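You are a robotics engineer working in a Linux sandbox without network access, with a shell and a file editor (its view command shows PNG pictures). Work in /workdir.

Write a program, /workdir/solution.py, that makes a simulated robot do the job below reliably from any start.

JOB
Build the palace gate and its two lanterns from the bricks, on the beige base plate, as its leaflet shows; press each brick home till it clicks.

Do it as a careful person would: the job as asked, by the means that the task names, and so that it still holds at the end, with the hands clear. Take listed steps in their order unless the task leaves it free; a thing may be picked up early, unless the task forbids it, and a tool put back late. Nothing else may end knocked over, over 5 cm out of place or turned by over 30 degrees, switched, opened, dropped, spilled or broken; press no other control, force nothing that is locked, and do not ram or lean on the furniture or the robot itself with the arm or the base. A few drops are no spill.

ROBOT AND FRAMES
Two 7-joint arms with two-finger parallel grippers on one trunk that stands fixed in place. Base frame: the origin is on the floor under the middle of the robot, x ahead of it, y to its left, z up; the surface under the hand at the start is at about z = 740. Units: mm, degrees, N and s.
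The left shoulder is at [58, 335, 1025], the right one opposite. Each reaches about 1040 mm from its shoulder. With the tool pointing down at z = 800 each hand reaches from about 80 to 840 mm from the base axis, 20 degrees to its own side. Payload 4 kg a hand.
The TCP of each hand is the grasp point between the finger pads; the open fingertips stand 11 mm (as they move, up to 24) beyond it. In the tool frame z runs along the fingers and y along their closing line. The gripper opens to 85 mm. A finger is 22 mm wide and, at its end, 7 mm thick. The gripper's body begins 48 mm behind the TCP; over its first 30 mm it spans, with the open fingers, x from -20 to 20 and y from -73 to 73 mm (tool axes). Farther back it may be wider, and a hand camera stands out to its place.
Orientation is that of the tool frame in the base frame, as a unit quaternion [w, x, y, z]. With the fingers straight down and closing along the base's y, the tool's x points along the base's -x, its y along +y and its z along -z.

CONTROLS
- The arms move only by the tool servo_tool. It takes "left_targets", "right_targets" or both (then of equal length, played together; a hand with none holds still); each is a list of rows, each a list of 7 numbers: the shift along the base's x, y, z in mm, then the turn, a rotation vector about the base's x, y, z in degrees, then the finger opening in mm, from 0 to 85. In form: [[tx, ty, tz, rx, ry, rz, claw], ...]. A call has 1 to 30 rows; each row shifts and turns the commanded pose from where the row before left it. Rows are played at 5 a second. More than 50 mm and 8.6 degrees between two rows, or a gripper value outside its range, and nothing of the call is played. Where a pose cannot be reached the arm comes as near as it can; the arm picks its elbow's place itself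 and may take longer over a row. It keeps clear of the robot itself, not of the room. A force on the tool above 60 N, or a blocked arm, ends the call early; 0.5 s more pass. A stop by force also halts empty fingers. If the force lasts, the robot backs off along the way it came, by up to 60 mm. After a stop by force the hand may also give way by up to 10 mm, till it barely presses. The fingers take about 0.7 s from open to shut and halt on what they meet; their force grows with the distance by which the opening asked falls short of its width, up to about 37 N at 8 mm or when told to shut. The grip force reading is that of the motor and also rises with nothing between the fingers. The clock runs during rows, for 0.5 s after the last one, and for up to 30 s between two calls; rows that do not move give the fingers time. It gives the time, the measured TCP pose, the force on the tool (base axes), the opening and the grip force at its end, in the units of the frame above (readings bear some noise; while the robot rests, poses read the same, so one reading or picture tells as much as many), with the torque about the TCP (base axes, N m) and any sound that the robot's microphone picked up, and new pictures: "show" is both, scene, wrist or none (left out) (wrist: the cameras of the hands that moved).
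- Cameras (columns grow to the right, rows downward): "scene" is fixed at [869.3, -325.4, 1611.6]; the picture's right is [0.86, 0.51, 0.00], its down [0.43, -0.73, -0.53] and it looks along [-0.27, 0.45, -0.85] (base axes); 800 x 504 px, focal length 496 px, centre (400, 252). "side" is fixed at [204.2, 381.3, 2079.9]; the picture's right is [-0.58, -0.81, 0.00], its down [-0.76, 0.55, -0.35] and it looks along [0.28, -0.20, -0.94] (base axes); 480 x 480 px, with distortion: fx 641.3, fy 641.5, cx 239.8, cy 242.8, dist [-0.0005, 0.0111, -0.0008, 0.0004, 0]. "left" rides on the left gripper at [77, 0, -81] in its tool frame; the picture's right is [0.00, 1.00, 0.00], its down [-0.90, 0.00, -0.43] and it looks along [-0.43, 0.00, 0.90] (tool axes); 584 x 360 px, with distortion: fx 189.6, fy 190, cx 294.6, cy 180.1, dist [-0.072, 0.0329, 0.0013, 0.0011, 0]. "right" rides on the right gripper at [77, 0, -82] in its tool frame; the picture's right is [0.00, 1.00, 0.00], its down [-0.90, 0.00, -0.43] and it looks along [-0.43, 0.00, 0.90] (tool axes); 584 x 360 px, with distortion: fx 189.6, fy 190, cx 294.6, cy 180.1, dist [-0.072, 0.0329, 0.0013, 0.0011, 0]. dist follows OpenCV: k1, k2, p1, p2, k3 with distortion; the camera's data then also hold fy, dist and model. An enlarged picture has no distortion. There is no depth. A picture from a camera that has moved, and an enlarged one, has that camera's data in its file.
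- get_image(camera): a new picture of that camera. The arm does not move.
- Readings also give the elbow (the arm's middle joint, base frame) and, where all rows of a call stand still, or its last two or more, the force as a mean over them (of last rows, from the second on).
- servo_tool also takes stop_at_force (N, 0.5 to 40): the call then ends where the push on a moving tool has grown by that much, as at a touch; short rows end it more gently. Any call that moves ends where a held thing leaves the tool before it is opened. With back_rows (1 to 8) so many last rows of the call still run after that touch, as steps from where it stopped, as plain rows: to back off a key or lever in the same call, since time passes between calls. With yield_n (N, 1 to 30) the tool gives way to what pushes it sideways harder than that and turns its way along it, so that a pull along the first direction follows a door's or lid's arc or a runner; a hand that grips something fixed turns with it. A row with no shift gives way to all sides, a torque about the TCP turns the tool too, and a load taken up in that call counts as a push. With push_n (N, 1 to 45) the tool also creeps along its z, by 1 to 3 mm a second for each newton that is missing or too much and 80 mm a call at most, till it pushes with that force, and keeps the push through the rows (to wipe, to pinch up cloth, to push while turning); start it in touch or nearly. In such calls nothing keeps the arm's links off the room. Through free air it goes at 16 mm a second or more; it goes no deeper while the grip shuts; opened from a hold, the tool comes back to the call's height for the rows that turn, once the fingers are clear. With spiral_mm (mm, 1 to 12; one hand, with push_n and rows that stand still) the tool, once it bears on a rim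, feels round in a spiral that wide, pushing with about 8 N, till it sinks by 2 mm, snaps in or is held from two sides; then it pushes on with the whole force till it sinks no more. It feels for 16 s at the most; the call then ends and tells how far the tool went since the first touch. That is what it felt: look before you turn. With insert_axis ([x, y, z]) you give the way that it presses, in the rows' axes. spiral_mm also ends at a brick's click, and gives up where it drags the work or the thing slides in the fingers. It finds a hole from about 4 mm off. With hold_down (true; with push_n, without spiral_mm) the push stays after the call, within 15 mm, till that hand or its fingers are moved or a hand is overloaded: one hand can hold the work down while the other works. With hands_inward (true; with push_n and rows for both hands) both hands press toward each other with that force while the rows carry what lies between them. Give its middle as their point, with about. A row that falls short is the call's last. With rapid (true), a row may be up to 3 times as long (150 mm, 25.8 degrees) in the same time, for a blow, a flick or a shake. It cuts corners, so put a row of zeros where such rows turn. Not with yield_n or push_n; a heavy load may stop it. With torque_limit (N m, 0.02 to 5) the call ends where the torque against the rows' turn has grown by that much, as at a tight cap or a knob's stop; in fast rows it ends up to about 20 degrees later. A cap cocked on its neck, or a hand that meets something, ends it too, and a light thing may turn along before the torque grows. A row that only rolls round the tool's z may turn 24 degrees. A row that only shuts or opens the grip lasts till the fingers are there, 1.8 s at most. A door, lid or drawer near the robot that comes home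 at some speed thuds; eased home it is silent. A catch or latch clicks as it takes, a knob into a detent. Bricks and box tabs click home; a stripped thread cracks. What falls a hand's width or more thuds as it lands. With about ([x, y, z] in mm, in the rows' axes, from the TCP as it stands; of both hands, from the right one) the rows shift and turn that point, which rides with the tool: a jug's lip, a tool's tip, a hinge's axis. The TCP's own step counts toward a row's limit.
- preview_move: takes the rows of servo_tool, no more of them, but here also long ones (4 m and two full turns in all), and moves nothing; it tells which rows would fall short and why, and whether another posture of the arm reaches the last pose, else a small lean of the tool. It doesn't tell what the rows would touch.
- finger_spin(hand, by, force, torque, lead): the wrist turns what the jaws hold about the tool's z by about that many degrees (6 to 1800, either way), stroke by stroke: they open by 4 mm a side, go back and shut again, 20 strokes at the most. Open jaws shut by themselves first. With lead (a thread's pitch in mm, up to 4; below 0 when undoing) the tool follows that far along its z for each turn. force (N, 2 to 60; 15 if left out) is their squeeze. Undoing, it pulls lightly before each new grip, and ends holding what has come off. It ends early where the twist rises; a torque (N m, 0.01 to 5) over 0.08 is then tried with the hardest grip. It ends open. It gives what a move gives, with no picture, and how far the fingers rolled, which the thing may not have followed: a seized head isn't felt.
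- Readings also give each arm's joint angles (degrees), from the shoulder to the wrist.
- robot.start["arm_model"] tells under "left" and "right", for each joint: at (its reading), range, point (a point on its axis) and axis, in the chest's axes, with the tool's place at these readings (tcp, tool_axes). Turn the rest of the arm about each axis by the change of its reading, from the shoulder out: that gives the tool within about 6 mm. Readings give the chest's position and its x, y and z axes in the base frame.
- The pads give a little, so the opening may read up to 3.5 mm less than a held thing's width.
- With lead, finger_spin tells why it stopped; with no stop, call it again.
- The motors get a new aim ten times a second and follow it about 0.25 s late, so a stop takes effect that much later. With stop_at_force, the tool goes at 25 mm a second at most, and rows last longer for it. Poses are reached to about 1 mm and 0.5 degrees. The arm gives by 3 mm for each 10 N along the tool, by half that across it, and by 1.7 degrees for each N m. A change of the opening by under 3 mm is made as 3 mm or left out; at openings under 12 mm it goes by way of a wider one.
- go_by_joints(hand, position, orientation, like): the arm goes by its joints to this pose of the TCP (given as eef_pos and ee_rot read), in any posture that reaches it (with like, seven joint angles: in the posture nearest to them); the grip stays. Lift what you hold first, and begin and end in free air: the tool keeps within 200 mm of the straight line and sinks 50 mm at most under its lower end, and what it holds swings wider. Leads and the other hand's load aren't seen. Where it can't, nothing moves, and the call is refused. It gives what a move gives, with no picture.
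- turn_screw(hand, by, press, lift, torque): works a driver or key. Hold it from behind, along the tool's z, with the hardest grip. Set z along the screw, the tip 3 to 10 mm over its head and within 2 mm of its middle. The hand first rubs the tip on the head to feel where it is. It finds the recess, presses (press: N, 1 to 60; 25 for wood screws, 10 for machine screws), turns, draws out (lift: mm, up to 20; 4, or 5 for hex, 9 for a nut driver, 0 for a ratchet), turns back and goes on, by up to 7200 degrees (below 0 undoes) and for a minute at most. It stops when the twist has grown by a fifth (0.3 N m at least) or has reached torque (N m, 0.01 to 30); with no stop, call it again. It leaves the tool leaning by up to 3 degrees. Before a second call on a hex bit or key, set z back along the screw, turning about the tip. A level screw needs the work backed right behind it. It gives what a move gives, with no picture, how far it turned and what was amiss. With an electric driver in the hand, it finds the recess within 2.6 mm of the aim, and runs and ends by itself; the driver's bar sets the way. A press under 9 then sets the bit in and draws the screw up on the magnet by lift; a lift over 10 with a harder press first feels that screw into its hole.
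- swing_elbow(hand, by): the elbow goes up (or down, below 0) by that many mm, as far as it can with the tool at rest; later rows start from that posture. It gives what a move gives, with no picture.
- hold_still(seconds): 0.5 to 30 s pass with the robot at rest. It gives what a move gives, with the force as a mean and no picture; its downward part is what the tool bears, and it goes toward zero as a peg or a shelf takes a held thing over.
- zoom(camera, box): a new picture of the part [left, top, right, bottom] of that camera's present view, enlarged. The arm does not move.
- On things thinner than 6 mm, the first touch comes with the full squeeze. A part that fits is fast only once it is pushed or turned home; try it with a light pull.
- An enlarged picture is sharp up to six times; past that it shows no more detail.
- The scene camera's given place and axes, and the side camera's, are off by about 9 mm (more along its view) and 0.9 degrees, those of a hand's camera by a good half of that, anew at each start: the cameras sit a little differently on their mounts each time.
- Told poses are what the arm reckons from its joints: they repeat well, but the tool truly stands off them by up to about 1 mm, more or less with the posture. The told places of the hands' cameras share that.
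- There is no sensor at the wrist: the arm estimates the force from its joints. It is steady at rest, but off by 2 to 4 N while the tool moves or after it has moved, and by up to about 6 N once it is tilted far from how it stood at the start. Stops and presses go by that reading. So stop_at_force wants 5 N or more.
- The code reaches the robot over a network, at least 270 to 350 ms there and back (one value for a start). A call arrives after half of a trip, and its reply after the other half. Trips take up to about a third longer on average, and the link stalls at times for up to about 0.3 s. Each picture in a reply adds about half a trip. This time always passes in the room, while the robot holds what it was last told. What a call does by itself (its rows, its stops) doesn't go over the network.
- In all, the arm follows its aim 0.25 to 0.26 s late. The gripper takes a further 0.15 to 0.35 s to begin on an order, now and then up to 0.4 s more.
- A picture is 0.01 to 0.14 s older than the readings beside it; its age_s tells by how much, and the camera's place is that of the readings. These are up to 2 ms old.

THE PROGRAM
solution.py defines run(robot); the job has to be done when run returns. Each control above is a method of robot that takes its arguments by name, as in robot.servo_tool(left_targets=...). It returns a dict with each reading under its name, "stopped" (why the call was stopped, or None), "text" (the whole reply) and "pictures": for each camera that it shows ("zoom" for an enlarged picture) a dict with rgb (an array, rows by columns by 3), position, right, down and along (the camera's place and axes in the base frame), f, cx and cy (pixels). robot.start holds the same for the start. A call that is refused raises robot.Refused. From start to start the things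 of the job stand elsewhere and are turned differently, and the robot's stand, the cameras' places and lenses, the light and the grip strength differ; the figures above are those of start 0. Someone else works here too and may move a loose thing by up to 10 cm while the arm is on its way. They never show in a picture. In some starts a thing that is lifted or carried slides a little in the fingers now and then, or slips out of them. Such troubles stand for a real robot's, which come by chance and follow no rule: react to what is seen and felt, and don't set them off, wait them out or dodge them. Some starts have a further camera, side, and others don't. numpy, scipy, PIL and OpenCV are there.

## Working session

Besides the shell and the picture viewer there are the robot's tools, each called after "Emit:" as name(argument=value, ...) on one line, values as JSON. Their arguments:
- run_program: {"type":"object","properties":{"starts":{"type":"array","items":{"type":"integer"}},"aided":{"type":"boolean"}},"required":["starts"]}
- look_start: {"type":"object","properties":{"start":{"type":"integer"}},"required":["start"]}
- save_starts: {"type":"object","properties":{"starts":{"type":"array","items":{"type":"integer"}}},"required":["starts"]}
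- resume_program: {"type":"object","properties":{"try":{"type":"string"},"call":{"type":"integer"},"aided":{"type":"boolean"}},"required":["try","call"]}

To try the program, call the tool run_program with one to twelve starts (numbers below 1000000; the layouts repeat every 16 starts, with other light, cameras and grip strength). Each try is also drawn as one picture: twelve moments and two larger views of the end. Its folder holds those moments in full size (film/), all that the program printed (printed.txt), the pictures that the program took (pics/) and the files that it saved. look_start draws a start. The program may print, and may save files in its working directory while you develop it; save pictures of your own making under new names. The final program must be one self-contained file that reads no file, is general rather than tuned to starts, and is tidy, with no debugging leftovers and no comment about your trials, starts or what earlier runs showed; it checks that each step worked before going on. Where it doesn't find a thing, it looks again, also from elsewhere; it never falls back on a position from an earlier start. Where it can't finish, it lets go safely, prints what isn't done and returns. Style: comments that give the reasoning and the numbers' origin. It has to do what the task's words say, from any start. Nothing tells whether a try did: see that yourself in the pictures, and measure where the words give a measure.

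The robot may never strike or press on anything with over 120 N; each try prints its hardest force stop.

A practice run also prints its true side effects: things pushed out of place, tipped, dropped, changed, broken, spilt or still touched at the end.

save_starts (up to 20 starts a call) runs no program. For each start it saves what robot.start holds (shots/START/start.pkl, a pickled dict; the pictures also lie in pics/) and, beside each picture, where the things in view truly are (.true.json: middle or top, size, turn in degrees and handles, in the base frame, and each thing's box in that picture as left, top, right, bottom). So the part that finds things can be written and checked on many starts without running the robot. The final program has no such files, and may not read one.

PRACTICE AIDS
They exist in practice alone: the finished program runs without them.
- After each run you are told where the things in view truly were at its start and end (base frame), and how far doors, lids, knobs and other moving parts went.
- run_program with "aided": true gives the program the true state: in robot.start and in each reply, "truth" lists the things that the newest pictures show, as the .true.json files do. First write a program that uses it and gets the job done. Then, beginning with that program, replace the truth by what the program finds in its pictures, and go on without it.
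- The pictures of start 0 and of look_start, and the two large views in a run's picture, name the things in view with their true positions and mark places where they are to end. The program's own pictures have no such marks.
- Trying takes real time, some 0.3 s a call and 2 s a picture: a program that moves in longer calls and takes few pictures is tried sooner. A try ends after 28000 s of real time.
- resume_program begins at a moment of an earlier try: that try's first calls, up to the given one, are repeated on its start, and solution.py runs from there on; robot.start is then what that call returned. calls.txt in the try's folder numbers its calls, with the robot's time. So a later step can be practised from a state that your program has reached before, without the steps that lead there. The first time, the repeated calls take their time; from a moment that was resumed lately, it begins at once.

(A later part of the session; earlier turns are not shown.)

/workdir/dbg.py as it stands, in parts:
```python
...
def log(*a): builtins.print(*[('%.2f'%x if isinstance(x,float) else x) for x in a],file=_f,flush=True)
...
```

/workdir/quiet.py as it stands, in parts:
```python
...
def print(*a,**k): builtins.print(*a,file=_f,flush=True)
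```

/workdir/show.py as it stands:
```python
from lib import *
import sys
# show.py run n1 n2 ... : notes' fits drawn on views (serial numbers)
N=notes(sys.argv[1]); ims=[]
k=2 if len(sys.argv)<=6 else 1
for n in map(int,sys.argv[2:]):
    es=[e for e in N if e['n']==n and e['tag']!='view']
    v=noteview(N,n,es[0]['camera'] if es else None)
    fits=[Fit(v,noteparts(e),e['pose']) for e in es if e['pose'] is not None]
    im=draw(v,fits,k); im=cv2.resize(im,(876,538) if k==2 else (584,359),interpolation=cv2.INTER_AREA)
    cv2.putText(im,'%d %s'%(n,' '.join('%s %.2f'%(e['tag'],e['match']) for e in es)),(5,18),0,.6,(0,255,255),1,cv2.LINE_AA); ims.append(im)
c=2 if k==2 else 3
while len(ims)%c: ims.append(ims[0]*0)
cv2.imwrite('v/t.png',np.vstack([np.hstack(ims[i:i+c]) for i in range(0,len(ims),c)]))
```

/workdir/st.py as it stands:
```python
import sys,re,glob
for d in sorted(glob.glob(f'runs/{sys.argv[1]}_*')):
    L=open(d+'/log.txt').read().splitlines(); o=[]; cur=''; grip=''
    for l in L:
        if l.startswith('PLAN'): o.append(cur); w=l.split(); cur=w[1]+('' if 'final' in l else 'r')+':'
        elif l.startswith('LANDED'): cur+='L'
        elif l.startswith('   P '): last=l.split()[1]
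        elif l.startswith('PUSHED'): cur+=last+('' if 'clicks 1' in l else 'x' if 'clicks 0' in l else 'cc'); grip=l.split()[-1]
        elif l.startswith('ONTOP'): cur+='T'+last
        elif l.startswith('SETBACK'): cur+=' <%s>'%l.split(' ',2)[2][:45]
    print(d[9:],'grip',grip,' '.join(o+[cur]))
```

Emit:
run_program(starts=[208,209,210,211,212,213,214,215,216,217,218,219])

```text
start 208: the program ran to its end; ended at 1010 s after 558 calls; force stops 0; side effects: none; picture: runs/021_start208/film.png
truly, at the start (base frame, mm): beige base plate middle [576.0, 76.0, 745.0], turned 169.0 degrees; grey two-by-three brick middle [501.0, -57.0, 752.0], turned 68.0 degrees; grey two-by-three brick middle [749.0, 282.0, 752.0], turned 160.0 degrees; red two-by-two brick middle [428.0, -36.0, 752.0], turned -76.0 degrees; red two-by-two brick middle [604.0, -92.0, 752.0], turned -91.0 degrees; teal two-by-six brick middle [760.0, 439.0, 752.0], turned 83.0 degrees; black two-by-three sloped brick middle [768.0, 39.0, 752.0], turned -94.0 degrees; yellow two-by-two brick middle [662.0, -97.0, 752.0], turned -74.0 degrees; black two-by-three sloped brick middle [447.0, 40.0, 752.0], turned 78.0 degrees; red two-by-two brick middle [435.0, 297.0, 752.0], turned 77.0 degrees; red two-by-two brick middle [686.0, -240.0, 752.0], turned -106.0 degrees; teal two-by-four brick middle [512.0, 393.0, 752.0], turned -52.0 degrees; black two-by-three sloped brick middle [584.0, 410.0, 752.0], turned 98.0 degrees; black two-by-three sloped brick middle [678.0, 500.0, 752.0], turned 5.0 degrees; yellow round brick middle [643.0, -156.0, 752.0], turned -91.0 degrees; white round brick middle [517.0, 268.0, 752.0], turned 72.0 degrees
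truly, at the end (base frame, mm): beige base plate middle [577.0, 74.0, 745.0], turned 166.0 degrees; grey two-by-three brick middle [608.0, 33.0, 758.0], turned 166.0 degrees; grey two-by-three brick middle [531.0, 52.0, 758.0], turned 166.0 degrees; red two-by-two brick middle [538.0, 51.0, 777.0], turned -104.0 degrees; red two-by-two brick middle [601.0, 35.0, 777.0], turned -104.0 degrees; teal two-by-six brick middle [570.0, 43.0, 797.0], turned 166.0 degrees; black two-by-three sloped brick middle [593.0, 37.0, 873.0], turned -14.0 degrees; yellow two-by-two brick middle [570.0, 43.0, 816.0], turned -14.0 degrees; black two-by-three sloped brick middle [608.0, 33.0, 816.0], turned -14.0 degrees; red two-by-two brick middle [585.0, 39.0, 835.0], turned 76.0 degrees; red two-by-two brick middle [554.0, 47.0, 835.0], turned -104.0 degrees; teal two-by-four brick middle [570.0, 43.0, 854.0], turned -14.0 degrees; black two-by-three sloped brick middle [531.0, 53.0, 816.0], turned 166.0 degrees; black two-by-three sloped brick middle [546.0, 49.0, 873.0], turned 166.0 degrees; yellow round brick middle [570.0, 43.0, 893.0], turned -104.0 degrees; white round brick middle [651.0, 105.0, 758.0], turned 76.0 degrees
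20 of 20 bricks are home.

start 209: the program ran to its end; ended at 1083 s after 596 calls; force stops 0; side effects: none; picture: runs/021_start209/film.png
truly, at the start (base frame, mm): beige base plate middle [696.0, -33.0, 745.0], turned 157.0 degrees; grey two-by-three brick middle [451.0, -24.0, 752.0], turned 55.0 degrees; grey two-by-three brick middle [673.0, 124.0, 752.0], turned 127.0 degrees; red two-by-two brick middle [488.0, -154.0, 752.0], turned -100.0 degrees; red two-by-two brick middle [537.0, -40.0, 752.0], turned -51.0 degrees; teal two-by-six brick middle [674.0, 417.0, 752.0], turned 110.0 degrees; black two-by-three sloped brick middle [791.0, -211.0, 752.0], turned 97.0 degrees; yellow two-by-two brick middle [564.0, -209.0, 752.0], turned -62.0 degrees; black two-by-three sloped brick middle [759.0, 368.0, 752.0], turned 50.0 degrees; red two-by-two brick middle [561.0, 332.0, 752.0], turned 87.0 degrees; red two-by-two brick middle [662.0, -188.0, 752.0], turned -103.0 degrees; teal two-by-four brick middle [533.0, 193.0, 752.0], turned -92.0 degrees; black two-by-three sloped brick middle [749.0, 192.0, 752.0], turned 71.0 degrees; black two-by-three sloped brick middle [605.0, 113.0, 752.0], turned 96.0 degrees; yellow round brick middle [597.0, -292.0, 752.0], turned -135.0 degrees; white round brick middle [783.0, 268.0, 752.0], turned 151.0 degrees
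truly, at the end (base frame, mm): beige base plate middle [697.0, -27.0, 745.0], turned 156.0 degrees; grey two-by-three brick middle [747.0, -14.0, 758.0], turned 156.0 degrees; grey two-by-three brick middle [674.0, 18.0, 758.0], turned 156.0 degrees; red two-by-two brick middle [740.0, -11.0, 777.0], turned -114.0 degrees; red two-by-two brick middle [681.0, 15.0, 777.0], turned -24.0 degrees; teal two-by-six brick middle [710.0, 2.0, 797.0], turned -24.0 degrees; black two-by-three sloped brick middle [732.0, -7.0, 874.0], turned -24.0 degrees; yellow two-by-two brick middle [710.0, 2.0, 816.0], turned -24.0 degrees; black two-by-three sloped brick middle [747.0, -14.0, 816.0], turned -24.0 degrees; red two-by-two brick middle [696.0, 9.0, 835.0], turned 66.0 degrees; red two-by-two brick middle [725.0, -4.0, 835.0], turned -114.0 degrees; teal two-by-four brick middle [710.0, 2.0, 854.0], turned -24.0 degrees; black two-by-three sloped brick middle [689.0, 12.0, 873.0], turned 156.0 degrees; black two-by-three sloped brick middle [674.0, 18.0, 816.0], turned 156.0 degrees; yellow round brick middle [710.0, 3.0, 893.0], turned -114.0 degrees; white round brick middle [736.0, -97.0, 758.0], turned 66.0 degrees
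20 of 20 bricks are home.

start 210: the program ran to its end; ended at 987 s after 538 calls; force stops 0; side effects: none; picture: runs/021_start210/film.png
truly, at the start (base frame, mm): beige base plate middle [605.0, 16.0, 745.0], turned 79.0 degrees; grey two-by-three brick middle [461.0, -56.0, 752.0], turned 158.0 degrees; grey two-by-three brick middle [438.0, 336.0, 752.0], turned 41.0 degrees; red two-by-two brick middle [546.0, -145.0, 752.0], turned -108.0 degrees; red two-by-two brick middle [651.0, -116.0, 752.0], turned -127.0 degrees; teal two-by-six brick middle [751.0, 252.0, 752.0], turned 96.0 degrees; black two-by-three sloped brick middle [499.0, -311.0, 752.0], turned -138.0 degrees; yellow two-by-two brick middle [667.0, -252.0, 752.0], turned -116.0 degrees; black two-by-three sloped brick middle [449.0, 87.0, 752.0], turned 150.0 degrees; red two-by-two brick middle [456.0, 237.0, 752.0], turned 95.0 degrees; red two-by-two brick middle [438.0, -156.0, 752.0], turned -67.0 degrees; teal two-by-four brick middle [561.0, 262.0, 752.0], turned -124.0 degrees; black two-by-three sloped brick middle [525.0, 181.0, 752.0], turned -30.0 degrees; black two-by-three sloped brick middle [708.0, 156.0, 752.0], turned 43.0 degrees; yellow round brick middle [773.0, -82.0, 752.0], turned 1.0 degrees; white round brick middle [736.0, 410.0, 752.0], turned -65.0 degrees
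truly, at the end (base frame, mm): beige base plate middle [608.0, 17.0, 745.0], turned 77.0 degrees; grey two-by-three brick middle [568.0, -15.0, 758.0], turned 77.0 degrees; grey two-by-three brick middle [585.0, 63.0, 758.0], turned 77.0 degrees; red two-by-two brick middle [570.0, -7.0, 777.0], turned -103.0 degrees; red two-by-two brick middle [573.0, 8.0, 835.0], turned -102.0 degrees; teal two-by-six brick middle [577.0, 24.0, 796.0], turned 77.0 degrees; black two-by-three sloped brick middle [581.0, 47.0, 874.0], turned 78.0 degrees; yellow two-by-two brick middle [576.0, 24.0, 816.0], turned -103.0 degrees; black two-by-three sloped brick middle [585.0, 63.0, 816.0], turned 77.0 degrees; red two-by-two brick middle [580.0, 40.0, 835.0], turned 78.0 degrees; red two-by-two brick middle [584.0, 55.0, 777.0], turned -13.0 degrees; teal two-by-four brick middle [576.0, 24.0, 854.0], turned -102.0 degrees; black two-by-three sloped brick middle [568.0, -15.0, 816.0], turned -103.0 degrees; black two-by-three sloped brick middle [571.0, 0.0, 873.0], turned -102.0 degrees; yellow round brick middle [576.0, 24.0, 893.0], turned 78.0 degrees; white round brick middle [641.0, -56.0, 758.0], turned -13.0 degrees
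20 of 20 bricks are home.

start 211: the program ran to its end; ended at 1045 s after 585 calls; force stops 0; side effects: none; picture: runs/021_start211/film.png
truly, at the start (base frame, mm): beige base plate middle [527.0, 78.0, 745.0], turned 103.0 degrees; grey two-by-three brick middle [479.0, -53.0, 752.0], turned 176.0 degrees; grey two-by-three brick middle [782.0, 397.0, 752.0], turned -129.0 degrees; red two-by-two brick middle [412.0, -73.0, 752.0], turned -85.0 degrees; red two-by-two brick middle [557.0, -138.0, 752.0], turned -96.0 degrees; teal two-by-six brick middle [521.0, 416.0, 752.0], turned 74.0 degrees; black two-by-three sloped brick middle [659.0, -78.0, 752.0], turned -178.0 degrees; yellow two-by-two brick middle [461.0, -160.0, 752.0], turned -110.0 degrees; black two-by-three sloped brick middle [444.0, 356.0, 752.0], turned 98.0 degrees; red two-by-two brick middle [389.0, 255.0, 752.0], turned 72.0 degrees; red two-by-two brick middle [590.0, -200.0, 752.0], turned -89.0 degrees; teal two-by-four brick middle [466.0, 280.0, 752.0], turned -77.0 degrees; black two-by-three sloped brick middle [400.0, 162.0, 752.0], turned -64.0 degrees; black two-by-three sloped brick middle [677.0, 298.0, 752.0], turned -93.0 degrees; yellow round brick middle [667.0, 75.0, 752.0], turned -96.0 degrees; white round brick middle [317.0, 352.0, 752.0], turned -30.0 degrees
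truly, at the end (base frame, mm): beige base plate middle [529.0, 78.0, 745.0], turned 103.0 degrees; grey two-by-three brick middle [507.0, 31.0, 758.0], turned -77.0 degrees; grey two-by-three brick middle [488.0, 109.0, 758.0], turned 103.0 degrees; red two-by-two brick middle [505.0, 39.0, 777.0], turned -77.0 degrees; red two-by-two brick middle [501.0, 55.0, 835.0], turned -77.0 degrees; teal two-by-six brick middle [497.0, 70.0, 797.0], turned 103.0 degrees; black two-by-three sloped brick middle [492.0, 94.0, 873.0], turned 103.0 degrees; yellow two-by-two brick middle [498.0, 70.0, 816.0], turned -77.0 degrees; black two-by-three sloped brick middle [488.0, 109.0, 816.0], turned 103.0 degrees; red two-by-two brick middle [490.0, 102.0, 777.0], turned 13.0 degrees; red two-by-two brick middle [494.0, 86.0, 835.0], turned -77.0 degrees; teal two-by-four brick middle [498.0, 71.0, 854.0], turned -77.0 degrees; black two-by-three sloped brick middle [507.0, 32.0, 816.0], turned -77.0 degrees; black two-by-three sloped brick middle [503.0, 47.0, 873.0], turned -77.0 degrees; yellow round brick middle [498.0, 71.0, 893.0], turned -77.0 degrees; white round brick middle [561.0, 151.0, 758.0], turned 13.0 degrees
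20 of 20 bricks are home.

start 212: the program ran to its end; ended at 1056 s after 552 calls; force stops 0; side effects: none; picture: runs/021_start212/film.png
truly, at the start (base frame, mm): beige base plate middle [660.0, 67.0, 745.0], turned 3.0 degrees; grey two-by-three brick middle [715.0, -81.0, 752.0], turned 161.0 degrees; grey two-by-three brick middle [495.0, 145.0, 752.0], turned -30.0 degrees; red two-by-two brick middle [436.0, -139.0, 752.0], turned -108.0 degrees; red two-by-two brick middle [538.0, -182.0, 752.0], turned -62.0 degrees; teal two-by-six brick middle [634.0, 421.0, 752.0], turned 87.0 degrees; black two-by-three sloped brick middle [478.0, -13.0, 752.0], turned 113.0 degrees; yellow two-by-two brick middle [527.0, -120.0, 752.0], turned -87.0 degrees; black two-by-three sloped brick middle [454.0, 333.0, 752.0], turned -47.0 degrees; red two-by-two brick middle [504.0, 238.0, 752.0], turned 102.0 degrees; red two-by-two brick middle [612.0, -315.0, 752.0], turned -117.0 degrees; teal two-by-four brick middle [561.0, 257.0, 752.0], turned -83.0 degrees; black two-by-three sloped brick middle [437.0, 231.0, 752.0], turned 147.0 degrees; black two-by-three sloped brick middle [747.0, 307.0, 752.0], turned 76.0 degrees; yellow round brick middle [448.0, -293.0, 752.0], turned -9.0 degrees; white round brick middle [521.0, 328.0, 752.0], turned -55.0 degrees
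truly, at the end (base frame, mm): beige base plate middle [658.0, 70.0, 745.0], turned 3.0 degrees; grey two-by-three brick middle [620.0, 36.0, 758.0], turned -177.0 degrees; grey two-by-three brick middle [700.0, 40.0, 758.0], turned 3.0 degrees; red two-by-two brick middle [628.0, 37.0, 777.0], turned -87.0 degrees; red two-by-two brick middle [692.0, 40.0, 777.0], turned 3.0 degrees; teal two-by-six brick middle [660.0, 38.0, 797.0], turned 3.0 degrees; black two-by-three sloped brick middle [620.0, 36.0, 816.0], turned -177.0 degrees; yellow two-by-two brick middle [660.0, 38.0, 816.0], turned -87.0 degrees; black two-by-three sloped brick middle [636.0, 37.0, 873.0], turned -177.0 degrees; red two-by-two brick middle [676.0, 39.0, 835.0], turned 93.0 degrees; red two-by-two brick middle [644.0, 38.0, 835.0], turned -87.0 degrees; teal two-by-four brick middle [660.0, 38.0, 854.0], turned -177.0 degrees; black two-by-three sloped brick middle [684.0, 40.0, 874.0], turned 3.0 degrees; black two-by-three sloped brick middle [700.0, 40.0, 816.0], turned 3.0 degrees; yellow round brick middle [660.0, 38.0, 893.0], turned 3.0 degrees; white round brick middle [720.0, 121.0, 758.0], turned 3.0 degrees
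20 of 20 bricks are home.

start 213: the program ran to its end; ended at 1034 s after 594 calls; force stops 0; side effects: none; picture: runs/021_start213/film.png
truly, at the start (base frame, mm): beige base plate middle [636.0, 105.0, 745.0], turned 71.0 degrees; grey two-by-three brick middle [431.0, -135.0, 752.0], turned -120.0 degrees; grey two-by-three brick middle [560.0, 369.0, 752.0], turned -141.0 degrees; red two-by-two brick middle [591.0, -36.0, 752.0], turned -113.0 degrees; red two-by-two brick middle [672.0, -50.0, 752.0], turned -86.0 degrees; teal two-by-six brick middle [696.0, 447.0, 752.0], turned 108.0 degrees; black two-by-three sloped brick middle [508.0, -54.0, 752.0], turned -105.0 degrees; yellow two-by-two brick middle [699.0, -158.0, 752.0], turned -53.0 degrees; black two-by-three sloped brick middle [436.0, 319.0, 752.0], turned 3.0 degrees; red two-by-two brick middle [487.0, 258.0, 752.0], turned 69.0 degrees; red two-by-two brick middle [497.0, -118.0, 752.0], turned -107.0 degrees; teal two-by-four brick middle [626.0, 365.0, 752.0], turned -88.0 degrees; black two-by-three sloped brick middle [791.0, 90.0, 752.0], turned -155.0 degrees; black two-by-three sloped brick middle [769.0, 421.0, 752.0], turned -8.0 degrees; yellow round brick middle [506.0, 13.0, 752.0], turned 129.0 degrees; white round brick middle [738.0, 273.0, 752.0], turned -44.0 degrees
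truly, at the end (base frame, mm): beige base plate middle [638.0, 106.0, 745.0], turned 71.0 degrees; grey two-by-three brick middle [594.0, 79.0, 758.0], turned -109.0 degrees; grey two-by-three brick middle [621.0, 155.0, 758.0], turned -109.0 degrees; red two-by-two brick middle [597.0, 87.0, 777.0], turned -109.0 degrees; red two-by-two brick middle [613.0, 132.0, 835.0], turned -109.0 degrees; teal two-by-six brick middle [608.0, 117.0, 797.0], turned 71.0 degrees; black two-by-three sloped brick middle [594.0, 79.0, 816.0], turned -109.0 degrees; yellow two-by-two brick middle [608.0, 117.0, 816.0], turned -19.0 degrees; black two-by-three sloped brick middle [621.0, 155.0, 816.0], turned 71.0 degrees; red two-by-two brick middle [618.0, 147.0, 777.0], turned 71.0 degrees; red two-by-two brick middle [602.0, 102.0, 835.0], turned -109.0 degrees; teal two-by-four brick middle [608.0, 117.0, 854.0], turned -109.0 degrees; black two-by-three sloped brick middle [616.0, 139.0, 873.0], turned 71.0 degrees; black two-by-three sloped brick middle [600.0, 94.0, 873.0], turned -109.0 degrees; yellow round brick middle [608.0, 117.0, 893.0], turned 161.0 degrees; white round brick middle [662.0, 30.0, 758.0], turned -20.0 degrees
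20 of 20 bricks are home.

start 214: the program ran to its end; ended at 951 s after 531 calls; force stops 0; side effects: none; picture: runs/021_start214/film.png
truly, at the start (base frame, mm): beige base plate middle [542.0, 28.0, 745.0], turned 139.0 degrees; grey two-by-three brick middle [690.0, -337.0, 752.0], turned 62.0 degrees; grey two-by-three brick middle [788.0, 144.0, 752.0], turned -48.0 degrees; red two-by-two brick middle [520.0, -188.0, 752.0], turned -78.0 degrees; red two-by-two brick middle [610.0, -171.0, 752.0], turned -100.0 degrees; teal two-by-six brick middle [586.0, 413.0, 752.0], turned 110.0 degrees; black two-by-three sloped brick middle [428.0, -261.0, 752.0], turned -57.0 degrees; yellow two-by-two brick middle [663.0, -110.0, 752.0], turned -125.0 degrees; black two-by-three sloped brick middle [433.0, 414.0, 752.0], turned 44.0 degrees; red two-by-two brick middle [443.0, 177.0, 752.0], turned 100.0 degrees; red two-by-two brick middle [608.0, -291.0, 752.0], turned -91.0 degrees; teal two-by-four brick middle [668.0, 353.0, 752.0], turned -96.0 degrees; black two-by-three sloped brick middle [720.0, 87.0, 752.0], turned -95.0 degrees; black two-by-three sloped brick middle [567.0, 221.0, 752.0], turned -118.0 degrees; yellow round brick middle [497.0, -325.0, 752.0], turned -37.0 degrees; white round brick middle [800.0, 331.0, 752.0], turned 30.0 degrees
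truly, at the end (base frame, mm): beige base plate middle [545.0, 29.0, 745.0], turned 140.0 degrees; grey two-by-three brick middle [555.0, -22.0, 758.0], turned 140.0 degrees; grey two-by-three brick middle [494.0, 30.0, 758.0], turned -40.0 degrees; red two-by-two brick middle [500.0, 25.0, 777.0], turned -40.0 degrees; red two-by-two brick middle [537.0, -6.0, 835.0], turned -130.0 degrees; teal two-by-six brick middle [525.0, 4.0, 797.0], turned 140.0 degrees; black two-by-three sloped brick middle [555.0, -22.0, 816.0], turned -40.0 degrees; yellow two-by-two brick middle [525.0, 4.0, 816.0], turned -130.0 degrees; black two-by-three sloped brick middle [506.0, 20.0, 873.0], turned 140.0 degrees; red two-by-two brick middle [549.0, -17.0, 777.0], turned 50.0 degrees; red two-by-two brick middle [513.0, 14.0, 835.0], turned -40.0 degrees; teal two-by-four brick middle [525.0, 4.0, 854.0], turned 140.0 degrees; black two-by-three sloped brick middle [543.0, -11.0, 874.0], turned -40.0 degrees; black two-by-three sloped brick middle [494.0, 30.0, 816.0], turned 140.0 degrees; yellow round brick middle [525.0, 4.0, 893.0], turned -40.0 degrees; white round brick middle [527.0, 106.0, 758.0], turned -40.0 degrees
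20 of 20 bricks are home.

start 215: the program ran to its end; ended at 1044 s after 610 calls; force stops 0; side effects: none; picture: runs/021_start215/film.png
truly, at the start (base frame, mm): beige base plate middle [661.0, -18.0, 745.0], turned 11.0 degrees; grey two-by-three brick middle [497.0, 78.0, 752.0], turned -161.0 degrees; grey two-by-three brick middle [474.0, 341.0, 752.0], turned 122.0 degrees; red two-by-two brick middle [563.0, -167.0, 752.0], turned -112.0 degrees; red two-by-two brick middle [534.0, -94.0, 752.0], turned -91.0 degrees; teal two-by-six brick middle [770.0, 289.0, 752.0], turned 81.0 degrees; black two-by-three sloped brick middle [439.0, -28.0, 752.0], turned 83.0 degrees; yellow two-by-two brick middle [648.0, -135.0, 752.0], turned -55.0 degrees; black two-by-three sloped brick middle [594.0, 442.0, 752.0], turned -83.0 degrees; red two-by-two brick middle [460.0, 266.0, 752.0], turned 86.0 degrees; red two-by-two brick middle [429.0, -232.0, 752.0], turned -72.0 degrees; teal two-by-four brick middle [624.0, 311.0, 752.0], turned -66.0 degrees; black two-by-three sloped brick middle [702.0, 171.0, 752.0], turned 22.0 degrees; black two-by-three sloped brick middle [435.0, 164.0, 752.0], turned 153.0 degrees; yellow round brick middle [551.0, 149.0, 752.0], turned -25.0 degrees; white round brick middle [528.0, 214.0, 752.0], turned 4.0 degrees
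truly, at the end (base frame, mm): beige base plate middle [664.0, -12.0, 745.0], turned 12.0 degrees; grey two-by-three brick middle [710.0, -36.0, 758.0], turned -168.0 degrees; grey two-by-three brick middle [631.0, -52.0, 758.0], turned 12.0 degrees; red two-by-two brick middle [639.0, -50.0, 777.0], turned -78.0 degrees; red two-by-two brick middle [702.0, -37.0, 777.0], turned -78.0 degrees; teal two-by-six brick middle [671.0, -44.0, 797.0], turned 12.0 degrees; black two-by-three sloped brick middle [710.0, -35.0, 816.0], turned 12.0 degrees; yellow two-by-two brick middle [670.0, -44.0, 816.0], turned 12.0 degrees; black two-by-three sloped brick middle [647.0, -48.0, 873.0], turned -168.0 degrees; red two-by-two brick middle [655.0, -47.0, 835.0], turned 102.0 degrees; red two-by-two brick middle [686.0, -40.0, 835.0], turned -78.0 degrees; teal two-by-four brick middle [670.0, -43.0, 854.0], turned -168.0 degrees; black two-by-three sloped brick middle [694.0, -39.0, 874.0], turned 12.0 degrees; black two-by-three sloped brick middle [631.0, -52.0, 816.0], turned -168.0 degrees; yellow round brick middle [670.0, -43.0, 893.0], turned -78.0 degrees; white round brick middle [717.0, 48.0, 758.0], turned 12.0 degrees
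20 of 20 bricks are home.

start 216: the program ran to its end; ended at 1009 s after 579 calls; force stops 0; side effects: none; picture: runs/021_start216/film.png
truly, at the start (base frame, mm): beige base plate middle [590.0, 141.0, 745.0], turned -173.0 degrees; grey two-by-three brick middle [382.0, 90.0, 752.0], turned -9.0 degrees; grey two-by-three brick middle [562.0, 517.0, 752.0], turned -109.0 degrees; red two-by-two brick middle [527.0, 30.0, 752.0], turned -115.0 degrees; red two-by-two brick middle [577.0, -82.0, 752.0], turned -60.0 degrees; teal two-by-six brick middle [639.0, 475.0, 752.0], turned 95.0 degrees; black two-by-three sloped brick middle [561.0, -258.0, 752.0], turned -71.0 degrees; yellow two-by-two brick middle [587.0, -155.0, 752.0], turned -92.0 degrees; black two-by-three sloped brick middle [460.0, 258.0, 752.0], turned -134.0 degrees; red two-by-two brick middle [568.0, 282.0, 752.0], turned 76.0 degrees; red two-by-two brick middle [474.0, -52.0, 752.0], turned -65.0 degrees; teal two-by-four brick middle [531.0, 429.0, 752.0], turned -91.0 degrees; black two-by-three sloped brick middle [740.0, 359.0, 752.0], turned 49.0 degrees; black two-by-three sloped brick middle [716.0, 435.0, 752.0], turned -64.0 degrees; yellow round brick middle [725.0, 193.0, 752.0], turned 100.0 degrees; white round brick middle [488.0, 337.0, 752.0], turned -101.0 degrees
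truly, at the end (base frame, mm): beige base plate middle [588.0, 140.0, 745.0], turned -175.0 degrees; grey two-by-three brick middle [631.0, 112.0, 758.0], turned 5.0 degrees; grey two-by-three brick middle [551.0, 104.0, 758.0], turned -175.0 degrees; red two-by-two brick middle [575.0, 106.0, 835.0], turned -175.0 degrees; red two-by-two brick middle [623.0, 111.0, 777.0], turned -85.0 degrees; teal two-by-six brick middle [591.0, 108.0, 797.0], turned 5.0 degrees; black two-by-three sloped brick middle [567.0, 106.0, 873.0], turned -175.0 degrees; yellow two-by-two brick middle [591.0, 108.0, 816.0], turned -85.0 degrees; black two-by-three sloped brick middle [552.0, 104.0, 816.0], turned -175.0 degrees; red two-by-two brick middle [607.0, 109.0, 835.0], turned 5.0 degrees; red two-by-two brick middle [559.0, 105.0, 777.0], turned -85.0 degrees; teal two-by-four brick middle [591.0, 108.0, 854.0], turned -175.0 degrees; black two-by-three sloped brick middle [631.0, 112.0, 816.0], turned 5.0 degrees; black two-by-three sloped brick middle [615.0, 110.0, 874.0], turned 5.0 degrees; yellow round brick middle [591.0, 108.0, 893.0], turned -175.0 degrees; white round brick middle [648.0, 194.0, 758.0], turned -85.0 degrees
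20 of 20 bricks are home.

start 217: the program ran to its end; ended at 1020 s after 566 calls; force stops 0; side effects: none; picture: runs/021_start217/film.png
truly, at the start (base frame, mm): beige base plate middle [595.0, 90.0, 745.0], turned 0.0 degrees; grey two-by-three brick middle [597.0, -107.0, 752.0], turned -158.0 degrees; grey two-by-three brick middle [799.0, 258.0, 752.0], turned 111.0 degrees; red two-by-two brick middle [450.0, -119.0, 752.0], turned -86.0 degrees; red two-by-two brick middle [688.0, -152.0, 752.0], turned -94.0 degrees; teal two-by-six brick middle [694.0, 378.0, 752.0], turned 98.0 degrees; black two-by-three sloped brick middle [629.0, -30.0, 752.0], turned -176.0 degrees; yellow two-by-two brick middle [609.0, -284.0, 752.0], turned -87.0 degrees; black two-by-three sloped brick middle [443.0, 63.0, 752.0], turned -160.0 degrees; red two-by-two brick middle [453.0, 255.0, 752.0], turned 80.0 degrees; red two-by-two brick middle [616.0, -225.0, 752.0], turned -81.0 degrees; teal two-by-four brick middle [602.0, 358.0, 752.0], turned -92.0 degrees; black two-by-three sloped brick middle [509.0, -33.0, 752.0], turned 55.0 degrees; black two-by-three sloped brick middle [859.0, 416.0, 752.0], turned 88.0 degrees; yellow round brick middle [754.0, 72.0, 752.0], turned -141.0 degrees; white round brick middle [563.0, 455.0, 752.0], turned -46.0 degrees
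truly, at the end (base frame, mm): beige base plate middle [599.0, 90.0, 745.0], turned -1.0 degrees; grey two-by-three brick middle [560.0, 123.0, 758.0], turned 179.0 degrees; grey two-by-three brick middle [640.0, 121.0, 758.0], turned -1.0 degrees; red two-by-two brick middle [632.0, 121.0, 777.0], turned -1.0 degrees; red two-by-two brick middle [584.0, 122.0, 835.0], turned -91.0 degrees; teal two-by-six brick middle [600.0, 122.0, 797.0], turned 179.0 degrees; black two-by-three sloped brick middle [560.0, 123.0, 816.0], turned 179.0 degrees; yellow two-by-two brick middle [600.0, 122.0, 816.0], turned -1.0 degrees; black two-by-three sloped brick middle [576.0, 122.0, 873.0], turned 179.0 degrees; red two-by-two brick middle [568.0, 122.0, 777.0], turned 89.0 degrees; red two-by-two brick middle [616.0, 121.0, 835.0], turned -91.0 degrees; teal two-by-four brick middle [600.0, 122.0, 854.0], turned 179.0 degrees; black two-by-three sloped brick middle [640.0, 121.0, 816.0], turned -1.0 degrees; black two-by-three sloped brick middle [624.0, 121.0, 874.0], turned -1.0 degrees; yellow round brick middle [599.0, 122.0, 893.0], turned -91.0 degrees; white round brick middle [662.0, 40.0, 758.0], turned -91.0 degrees
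20 of 20 bricks are home.

start 218: the program ran to its end; ended at 1061 s after 577 calls; force stops 0; side effects: none; picture: runs/021_start218/film.png
truly, at the start (base frame, mm): beige base plate middle [588.0, -9.0, 745.0], turned -59.0 degrees; grey two-by-three brick middle [505.0, -388.0, 752.0], turned -154.0 degrees; grey two-by-three brick middle [516.0, 144.0, 752.0], turned 95.0 degrees; red two-by-two brick middle [357.0, -103.0, 752.0], turned -72.0 degrees; red two-by-two brick middle [568.0, -186.0, 752.0], turned -93.0 degrees; teal two-by-six brick middle [556.0, 414.0, 752.0], turned 110.0 degrees; black two-by-three sloped brick middle [427.0, -108.0, 752.0], turned 25.0 degrees; yellow two-by-two brick middle [514.0, -290.0, 752.0], turned -105.0 degrees; black two-by-three sloped brick middle [386.0, -17.0, 752.0], turned 119.0 degrees; red two-by-two brick middle [371.0, 273.0, 752.0], turned 97.0 degrees; red two-by-two brick middle [396.0, -296.0, 752.0], turned -102.0 degrees; teal two-by-four brick middle [459.0, 254.0, 752.0], turned -106.0 degrees; black two-by-three sloped brick middle [382.0, 340.0, 752.0], turned -172.0 degrees; black two-by-three sloped brick middle [643.0, 324.0, 752.0], turned -82.0 degrees; yellow round brick middle [636.0, -151.0, 752.0], turned 112.0 degrees; white round brick middle [378.0, 177.0, 752.0], turned 164.0 degrees
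truly, at the end (base frame, mm): beige base plate middle [590.0, -6.0, 745.0], turned -58.0 degrees; grey two-by-three brick middle [638.0, -23.0, 758.0], turned -58.0 degrees; grey two-by-three brick middle [596.0, 45.0, 758.0], turned 122.0 degrees; red two-by-two brick middle [634.0, -16.0, 777.0], turned -148.0 degrees; red two-by-two brick middle [600.0, 38.0, 777.0], turned -58.0 degrees; teal two-by-six brick middle [617.0, 11.0, 797.0], turned 122.0 degrees; black two-by-three sloped brick middle [638.0, -23.0, 816.0], turned -58.0 degrees; yellow two-by-two brick middle [617.0, 11.0, 816.0], turned -58.0 degrees; black two-by-three sloped brick middle [595.0, 45.0, 816.0], turned 122.0 degrees; red two-by-two brick middle [625.0, -3.0, 835.0], turned 32.0 degrees; red two-by-two brick middle [608.0, 24.0, 835.0], turned -58.0 degrees; teal two-by-four brick middle [616.0, 11.0, 854.0], turned -58.0 degrees; black two-by-three sloped brick middle [604.0, 31.0, 873.0], turned 122.0 degrees; black two-by-three sloped brick middle [629.0, -10.0, 873.0], turned -58.0 degrees; yellow round brick middle [616.0, 11.0, 893.0], turned 122.0 degrees; white round brick middle [584.0, -86.0, 758.0], turned 122.0 degrees
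20 of 20 bricks are home.

start 219: the program ran to its end; ended at 1111 s after 619 calls; force stops 0; side effects: none; picture: runs/021_start219/film.png
truly, at the start (base frame, mm): beige base plate middle [639.0, -78.0, 745.0], turned -90.0 degrees; grey two-by-three brick middle [435.0, 84.0, 752.0], turned 85.0 degrees; grey two-by-three brick middle [752.0, 483.0, 752.0], turned -64.0 degrees; red two-by-two brick middle [486.0, 4.0, 752.0], turned -93.0 degrees; red two-by-two brick middle [509.0, -111.0, 752.0], turned -77.0 degrees; teal two-by-six brick middle [677.0, 388.0, 752.0], turned 79.0 degrees; black two-by-three sloped brick middle [358.0, -55.0, 752.0], turned 138.0 degrees; yellow two-by-two brick middle [586.0, -200.0, 752.0], turned -76.0 degrees; black two-by-three sloped brick middle [708.0, 282.0, 752.0], turned 130.0 degrees; red two-by-two brick middle [357.0, 329.0, 752.0], turned 75.0 degrees; red two-by-two brick middle [400.0, -119.0, 752.0], turned -104.0 degrees; teal two-by-four brick middle [473.0, 404.0, 752.0], turned -106.0 degrees; black two-by-three sloped brick middle [352.0, 118.0, 752.0], turned 121.0 degrees; black two-by-three sloped brick middle [419.0, 157.0, 752.0], turned 93.0 degrees; yellow round brick middle [326.0, -131.0, 752.0], turned 129.0 degrees; white round brick middle [595.0, 401.0, 752.0], turned 51.0 degrees
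truly, at the end (base frame, mm): beige base plate middle [635.0, -79.0, 745.0], turned -88.0 degrees; grey two-by-three brick middle [665.0, -38.0, 758.0], turned 93.0 degrees; grey two-by-three brick middle [669.0, -118.0, 758.0], turned -88.0 degrees; red two-by-two brick middle [666.0, -46.0, 777.0], turned -87.0 degrees; red two-by-two brick middle [668.0, -110.0, 777.0], turned -88.0 degrees; teal two-by-six brick middle [667.0, -78.0, 797.0], turned 92.0 degrees; black two-by-three sloped brick middle [668.0, -118.0, 816.0], turned -88.0 degrees; yellow two-by-two brick middle [667.0, -78.0, 816.0], turned -88.0 degrees; black two-by-three sloped brick middle [667.0, -102.0, 873.0], turned -87.0 degrees; red two-by-two brick middle [667.0, -94.0, 835.0], turned 93.0 degrees; red two-by-two brick middle [666.0, -62.0, 835.0], turned -87.0 degrees; teal two-by-four brick middle [666.0, -78.0, 854.0], turned 93.0 degrees; black two-by-three sloped brick middle [665.0, -54.0, 873.0], turned 93.0 degrees; black two-by-three sloped brick middle [665.0, -38.0, 816.0], turned 92.0 degrees; yellow round brick middle [665.0, -78.0, 893.0], turned -177.0 degrees; white round brick middle [590.0, -145.0, 758.0], turned 2.0 degrees
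20 of 20 bricks are home.
```

```bash
cd /workdir; python3 st.py 021 | sed -E 's/ [0-9]+:L[0-9]+( |$)/ /g; s/ [0-9]+:L[0-9]+( |$)/ /g; s/ [0-9]+:L[0-9]+( |$)/ /g' | cut -c1-260; cat > marg.py <<'E'
import sys,re,glob,numpy as np
R={k:[] for k in ('worst','sight','held','seat','inspect','gap','mount')}
for d in sorted(sum([glob.glob(f'runs/{a}_*') for a in sys.argv[1:]],[])):
    kind=''
    for l in open(d+'/log.txt'):
        w=l.split()
        if l.startswith('PLAN'): kind=' '.join(w[1:4])
        t=d[5:]+' '+kind
        if l.startswith('worst'): R['worst'].append((-float(w[1]),t))
        elif l.startswith('sight') and "'" in l: R['sight'].append((float(l.split("'")[1]),t))
        elif l.startswith('held'): R['held'].append((float(w[1]),t))
        elif l.startswith('seat'): R['seat'].append((float(w[1]),t))
        elif l.startswith('INSPECT'): R['inspect'].append((float(w[4]),t)); R['gap'].append((-float(w[6]),t))
        elif l.startswith('mount'): R['mount'].append((min(eval(l[l.rindex('['):])),t))
        elif l.startswith('survey') and not l.strip().endswith('20 []'): print(d,l.strip()[-60:])
        elif 'PINCH' in l or 'VIA' in l: print(d,kind,l.strip()[-12:])
        elif l.startswith('END'): print(d[14:],l.split('clicks')[1].split('plate')[0].strip(),end='; ')
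print()
for k,v in R.items(): v.sort(); print(k,len(v),'median',v[len(v)//2][0],v[:5])
E
./py marg.py 021
```

```text
start208 grip 32.60  7:L28 11r: 12r: 19:L12
start209 grip 34.20  7:L12 12r: 13:L12xT40 15r: 17r: 
start210 grip 39.30  7:L12 11:L32T46 19:L12
start211 grip 27.90  1r: 4:L24xT23 6:L24xT12 11:L24T46 14: <the fingers did not close on the white round> 
start212 grip 31.70  7:L12 11: <the black slope slipped out> 12r: 19:L12
start213 grip 22.20  0:L18xT46 4:L19xT23 9: <the red 2x2 is not where it was> 10:L18xT23 18:L18xT40 
start214 grip 36.70  7:L25 15:L18 
start215 grip 20.90  0:L17xT18 4:L18xT29 7:L18xT46 10:L18xT35 11: <the black slope is not where it was> 12:L17xT12 
start216 grip 19.90  0:L17xT12 2:L12T46 4:L17xT29 7:L17xT12 10:L17xT23 16: <the orange 2x2 is not where it was> 
start217 grip 31.00  0: <the grey 2x3 slipped out> 7:L17 10:L27xT18 12r: 19:L26
start218 grip 42.20  7:L32 8:L19T12 11: <the black slope slipped out> 12:L32T46 
start219 grip 39.40  1r: 8:L12 9r: 10r: 12r: 15: <the white round slipped out> 
208 [14, 6]; 209 [13, 7]; 210 [13, 7]; 211 [16, 4]; 212 [15, 5]; 213 [17, 3]; 214 [13, 7]; 215 [10, 10]; 216 [19, 1]; 217 [15, 5]; 218 [9, 11]; 219 [4, 16]; 
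worst 24 median -0.16 [(-0.26, '021_start218 '), (-0.25, '021_start210 '), (-0.24, '021_start218 '), (-0.23, '021_start216 '), (-0.21, '021_start219 ')]
sight 260 median 0.81 [(0.03, '021_start216 16 orange 2x2'), (0.05, '021_start213 9 red 2x2'), (0.1, '021_start215 11 black slope'), (0.59, '021_start219 1 grey 2x3'), (0.65, '021_start219 13 yellow round')]
held 765 median 0.72 [(0.48, '021_start219 9 red 2x2'), (0.5, '021_start219 1 grey 2x3'), (0.51, '021_start219 13 yellow round'), (0.51, '021_start219 15 white round'), (0.52, '021_start219 1 grey 2x3')]
seat 759 median 0.79 [(0.59, '021_start219 15 white round'), (0.59, '021_start219 19 black cap'), (0.61, '021_start211 19 black cap'), (0.62, '021_start209 15 white round'), (0.62, '021_start211 19 black cap')]
inspect 262 median 0.71 [(0.19, '021_start219 10 teal 2x4'), (0.2, '021_start219 13 yellow round'), (0.21, '021_start218 13 yellow round'), (0.26, '021_start219 12 black slope'), (0.49, '021_start216 2 red 2x2')]
gap 262 median -0.06 [(-3.65, '021_start215 10 teal 2x4'), (-3.35, '021_start215 4 teal 2x6'), (-3.17, '021_start216 4 teal 2x6'), (-2.82, '021_start219 12 black slope'), (-2.81, '021_start216 10 teal 2x4')]
mount 24 median 0.89 [(0.79, '021_start219 '), (0.81, '021_start219 '), (0.82, '021_start218 '), (0.85, '021_start208 '), (0.85, '021_start209 ')]
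```

View /workdir/runs/021_start219/film.png

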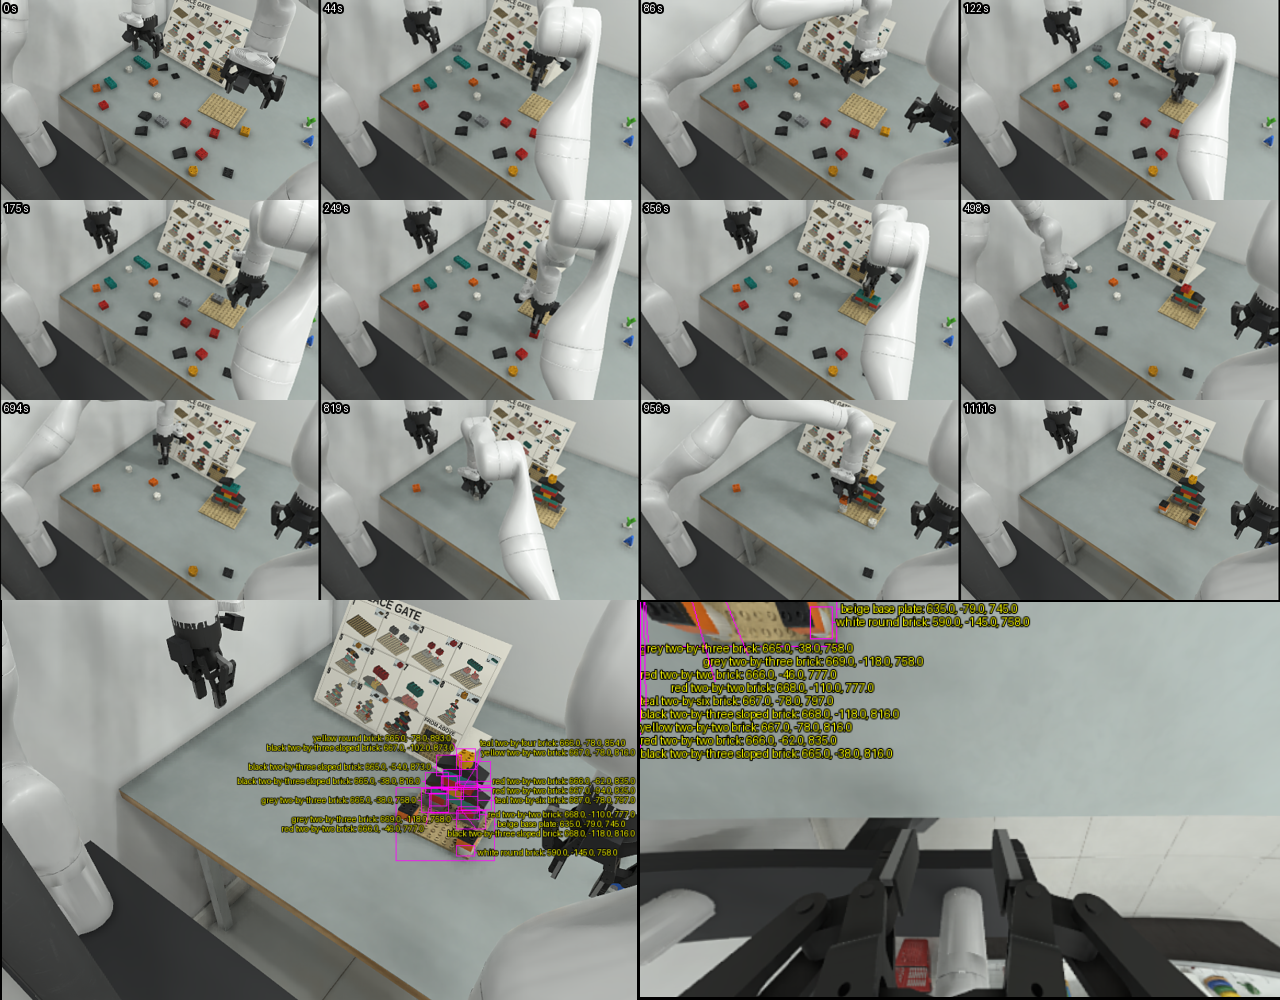

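```bash
cd /workdir; for a in "213 0" "215 7" "209 13" "213 18" "210 11" "216 2" "218 12"; do set -- $a; echo "== $a"; awk -v n=$2 '/^PLAN/{f=($2==n)} f' runs/021_start$1/log.txt | grep -E "^(LANDED|AFTER|INSPECT|ONTOP|   P )" | sed -E 's/^   P ([0-9]+) ([-0-9.]+) \[ *([-0-9.]+) +([-0-9.]+) +([-0-9.]+) *\] (-?[0-9])/P\1:\2(\3,\4)c\6/' | cut -c1-110 | tr '\n' ' ' | sed 's/  */ /g'; echo; done; grep -B2 -E "^INSPECT (10|12|13) " runs/021_start219/log.txt; grep -B2 -E "^INSPECT 13 " runs/021_start218/log.txt
```

```text
== 213 0
LANDED 0 2.40 moved [ 0.23 -1.03 -3.47] miss [-0.13 -0.01 -3.26] [-0.07 0.3 0.14] P12:0.3(0.63,0.71)c0 P18:2.9(0.3,0.65)c0 AFTER [-0.22 -0.04 -0.3 ] INSPECT 0 grey 2x3 0.78 gap 0.39 [-0.03 0.14 0. ] True P12:0.2(-0.42,0.99)c0 P18:0.4(-1.29,0.75)c0 P23:0.5(-2.06,0.99)c0 P29:0.5(-2.46,1.23)c0 P35:0.7(-1.32,0.77)c0 P40:0.7(-1.6,1.26)c0 P46:0.8(-1.71,1.79)c0 ONTOP 0 0 1 INSPECT 0 grey 2x3 0.76 gap 0.03 [ 0.36 0.04 -0. ] True 
== 215 7
LANDED 7 2.40 moved [ 0.45 -0.58 -3.26] miss [-0.73 0.02 -2.85] [ 0.11 -0.23 0.06] P12:2.8(0.86,0.11)c0 P18:3.1(-0.39,-0.73)c0 AFTER [-0.81 -0.08 -0.02] INSPECT 7 black slope 0.63 gap 0.27 [ 0.03 -0.56 -0. ] True P12:0.2(-0.66,0.44)c0 P18:0.4(-1.17,-0.12)c0 P23:0.5(-0.47,0.3)c0 P29:0.7(-1.03,0.41)c0 P35:0.8(-2.48,-0.72)c0 P40:1.0(-1.88,-0.02)c0 P46:1.5(-1.66,-0.96)c0 ONTOP 7 -12 1 INSPECT 7 black slope 0.74 gap -0.12 [-0.41 0.55 0. ] True 
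== 209 13
LANDED 13 2.40 moved [ 0.2 -0.89 -3.84] miss [ 1.04 -0.42 -3.24] [ 0.37 0.25 -0.19] P12:3.0(0.04,0.)c1 AFTER [ 0.34 -0.53 -0.44] INSPECT 13 yellow round 0.68 gap 0.27 [ 0.74 0.16 -0. ] True P12:0.5(0.62,1.05)c0 P18:0.6(0.55,0.96)c0 P23:0.8(1.05,1.27)c0 P29:1.0(1.21,0.17)c0 P35:1.1(0.65,-0.68)c0 P40:0.6(-0.28,-0.59)c0 ONTOP 13 0 1 INSPECT 13 yellow round 0.77 gap 0.03 [0.15 0.38 0. ] True 
== 213 18
LANDED 18 2.40 moved [ 0.89 0.58 -2.33] miss [ 0.15 -0.27 -3.13] [-0.05 -0.16 -0.67] P12:2.8(1.67,0.11)c0 P18:2.9(0.95,-0.55)c0 AFTER [-0.09 -0.12 -0.28] INSPECT 18 black cap 0.61 gap 0.34 [-2.62 -1.21 0.04] True P12:0.9(-0.91,-2.26)c0 P18:1.2(-0.43,-2.27)c0 P23:1.3(0.05,-1.64)c0 P29:1.3(-1.09,-2.63)c0 P35:1.4(-0.56,-2.26)c0 P40:0.5(-0.76,-2.21)c0 ONTOP 18 0 1 INSPECT 18 black cap 0.63 gap 0.06 [ 0.49 -1.68 -0. ] True 
== 210 11
LANDED 11 2.40 moved [-0.17 0.1 -3.03] miss [ 0.14 0.18 -2.69] [ 0.95 -0.15 0.06] P12:2.3(2.69,-1.28)c0 P19:2.5(0.35,0.5)c0 P25:2.7(0.58,2.54)c0 P32:3.2(0.62,1.37)c1 INSPECT 11 black slope 0.69 gap 1.05 [-1.89 -0.11 -0. ] True P12:0.3(0.8,0.81)c0 P18:0.4(0.47,1.27)c0 P23:0.5(-0.42,1.45)c0 P29:0.7(-0.15,1.59)c0 P35:0.8(0.81,2.34)c0 P40:0.9(-0.56,3.61)c0 P46:1.0(-0.74,3.78)c0 ONTOP 11 -12 0 INSPECT 11 black slope 0.69 gap 1.11 [-1.83 -0.27 -0. ] True 
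== 216 2
LANDED 2 2.40 moved [-0.45 -0.23 -2.72] miss [-0.29 -0.24 -3.25] [ 0.27 0.31 -0.33] P12:2.8(0.47,-1.35)c1 INSPECT 2 red 2x2 0.49 gap 1.07 [0.89 0.09 0. ] True P12:0.3(-0.33,0.64)c0 P18:0.3(-1.21,0.58)c0 P23:0.5(-1.55,1.35)c0 P29:0.5(-1.24,1.6)c0 P35:0.5(-1.85,1.63)c0 P40:0.5(-0.07,2.04)c0 P46:0.6(0.04,2.18)c0 ONTOP 2 0 0 INSPECT 2 red 2x2 0.64 gap 0.12 [-0.22 -0.16 -0. ] True 
== 218 12
LANDED 12 2.40 moved [-0.37 0.27 -2.35] miss [ 0.14 0.3 -2.29] [ 0.35 -0.24 -0.12] P12:1.9(-1.62,0.36)c0 P19:2.2(-1.58,1.43)c0 P25:2.4(-1.65,1.)c0 P32:3.5(-2.55,1.7)c1 INSPECT 12 black slope 0.55 gap 1.50 [-2.11 -2.29 0. ] True P12:0.2(-0.91,1.46)c0 P18:0.3(-1.13,0.77)c0 P23:0.3(-1.25,1.91)c0 P29:0.3(-0.6,2.48)c0 P35:0.3(-0.47,1.74)c0 P40:0.4(-0.59,1.56)c0 P46:0.6(-1.43,1.78)c0 ONTOP 12 -12 0 INSPECT 12 black slope 0.63 gap 0.30 [-2.4 -2.05 -0. ] True 
    view 97
seat 0.79 0.55 [-0.12  0.24 -0.01] [ 0.08 -0.01  0.02]
INSPECT 10 teal 2x4 0.19 gap -0.52 [ 0.52 -3.11 -0.  ] True
--
    view 114
seat 0.74 0.81 [ 0.19 -0.3  -0.11] [-0.06 -0.17 -0.  ]
INSPECT 12 black slope 0.26 gap 2.82 [ 1.31 -0.85 -0.01] True
--
    view 121
seat 0.74 0.78 [-0.04  0.29 -0.06] [-0.02 -0.29  0.03]
INSPECT 13 yellow round 0.20 gap -0.29 [-0.39 -2.57  0.01] True
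    view 114
seat 0.84 0.76 [-0.06  0.08 -0.03] [-0.05 -0.05 -0.01]
INSPECT 13 yellow round 0.21 gap 1.16 [ 1.95 -1.91 -0.02] True
```

```bash
cd /workdir; grep -n "def noteview" -A14 lib.py; ./py show.py 021_start219 97 114 121 && cp v/t.png v/a.png; ./py show.py 021_start218 114 ; ./py - <<'E'
import cv2,numpy as np
a,b=cv2.imread('/workdir/v/a.png'),cv2.imread('/workdir/v/t.png')
a[538:,876:]=b[:538,:876]
cv2.imwrite('/workdir/v/t.png',a)
E
```

```text
34:def noteview(N,n,camera=None):
35-    e=next(x for x in N if x['tag']=='view' and x['n']==n)
36-    v=View(cv2.imdecode(np.frombuffer(e['png'],np.uint8),1),e['f'],e['centre'],e['camera'] if camera is None else camera,e['hand']); v.tool=e['tool']
37-    v.hiders=[(s,e['tool']) for s in hand_solids(e['opening'])]; v.opening=e['opening']
38-    return v
39-def noteparts(e): return [(PLATE if k=='plate' else KINDS[k],l) for k,l in e['parts']]
40-np.set_printoptions(precision=2,suppress=True,linewidth=180,legacy='1.25')
```

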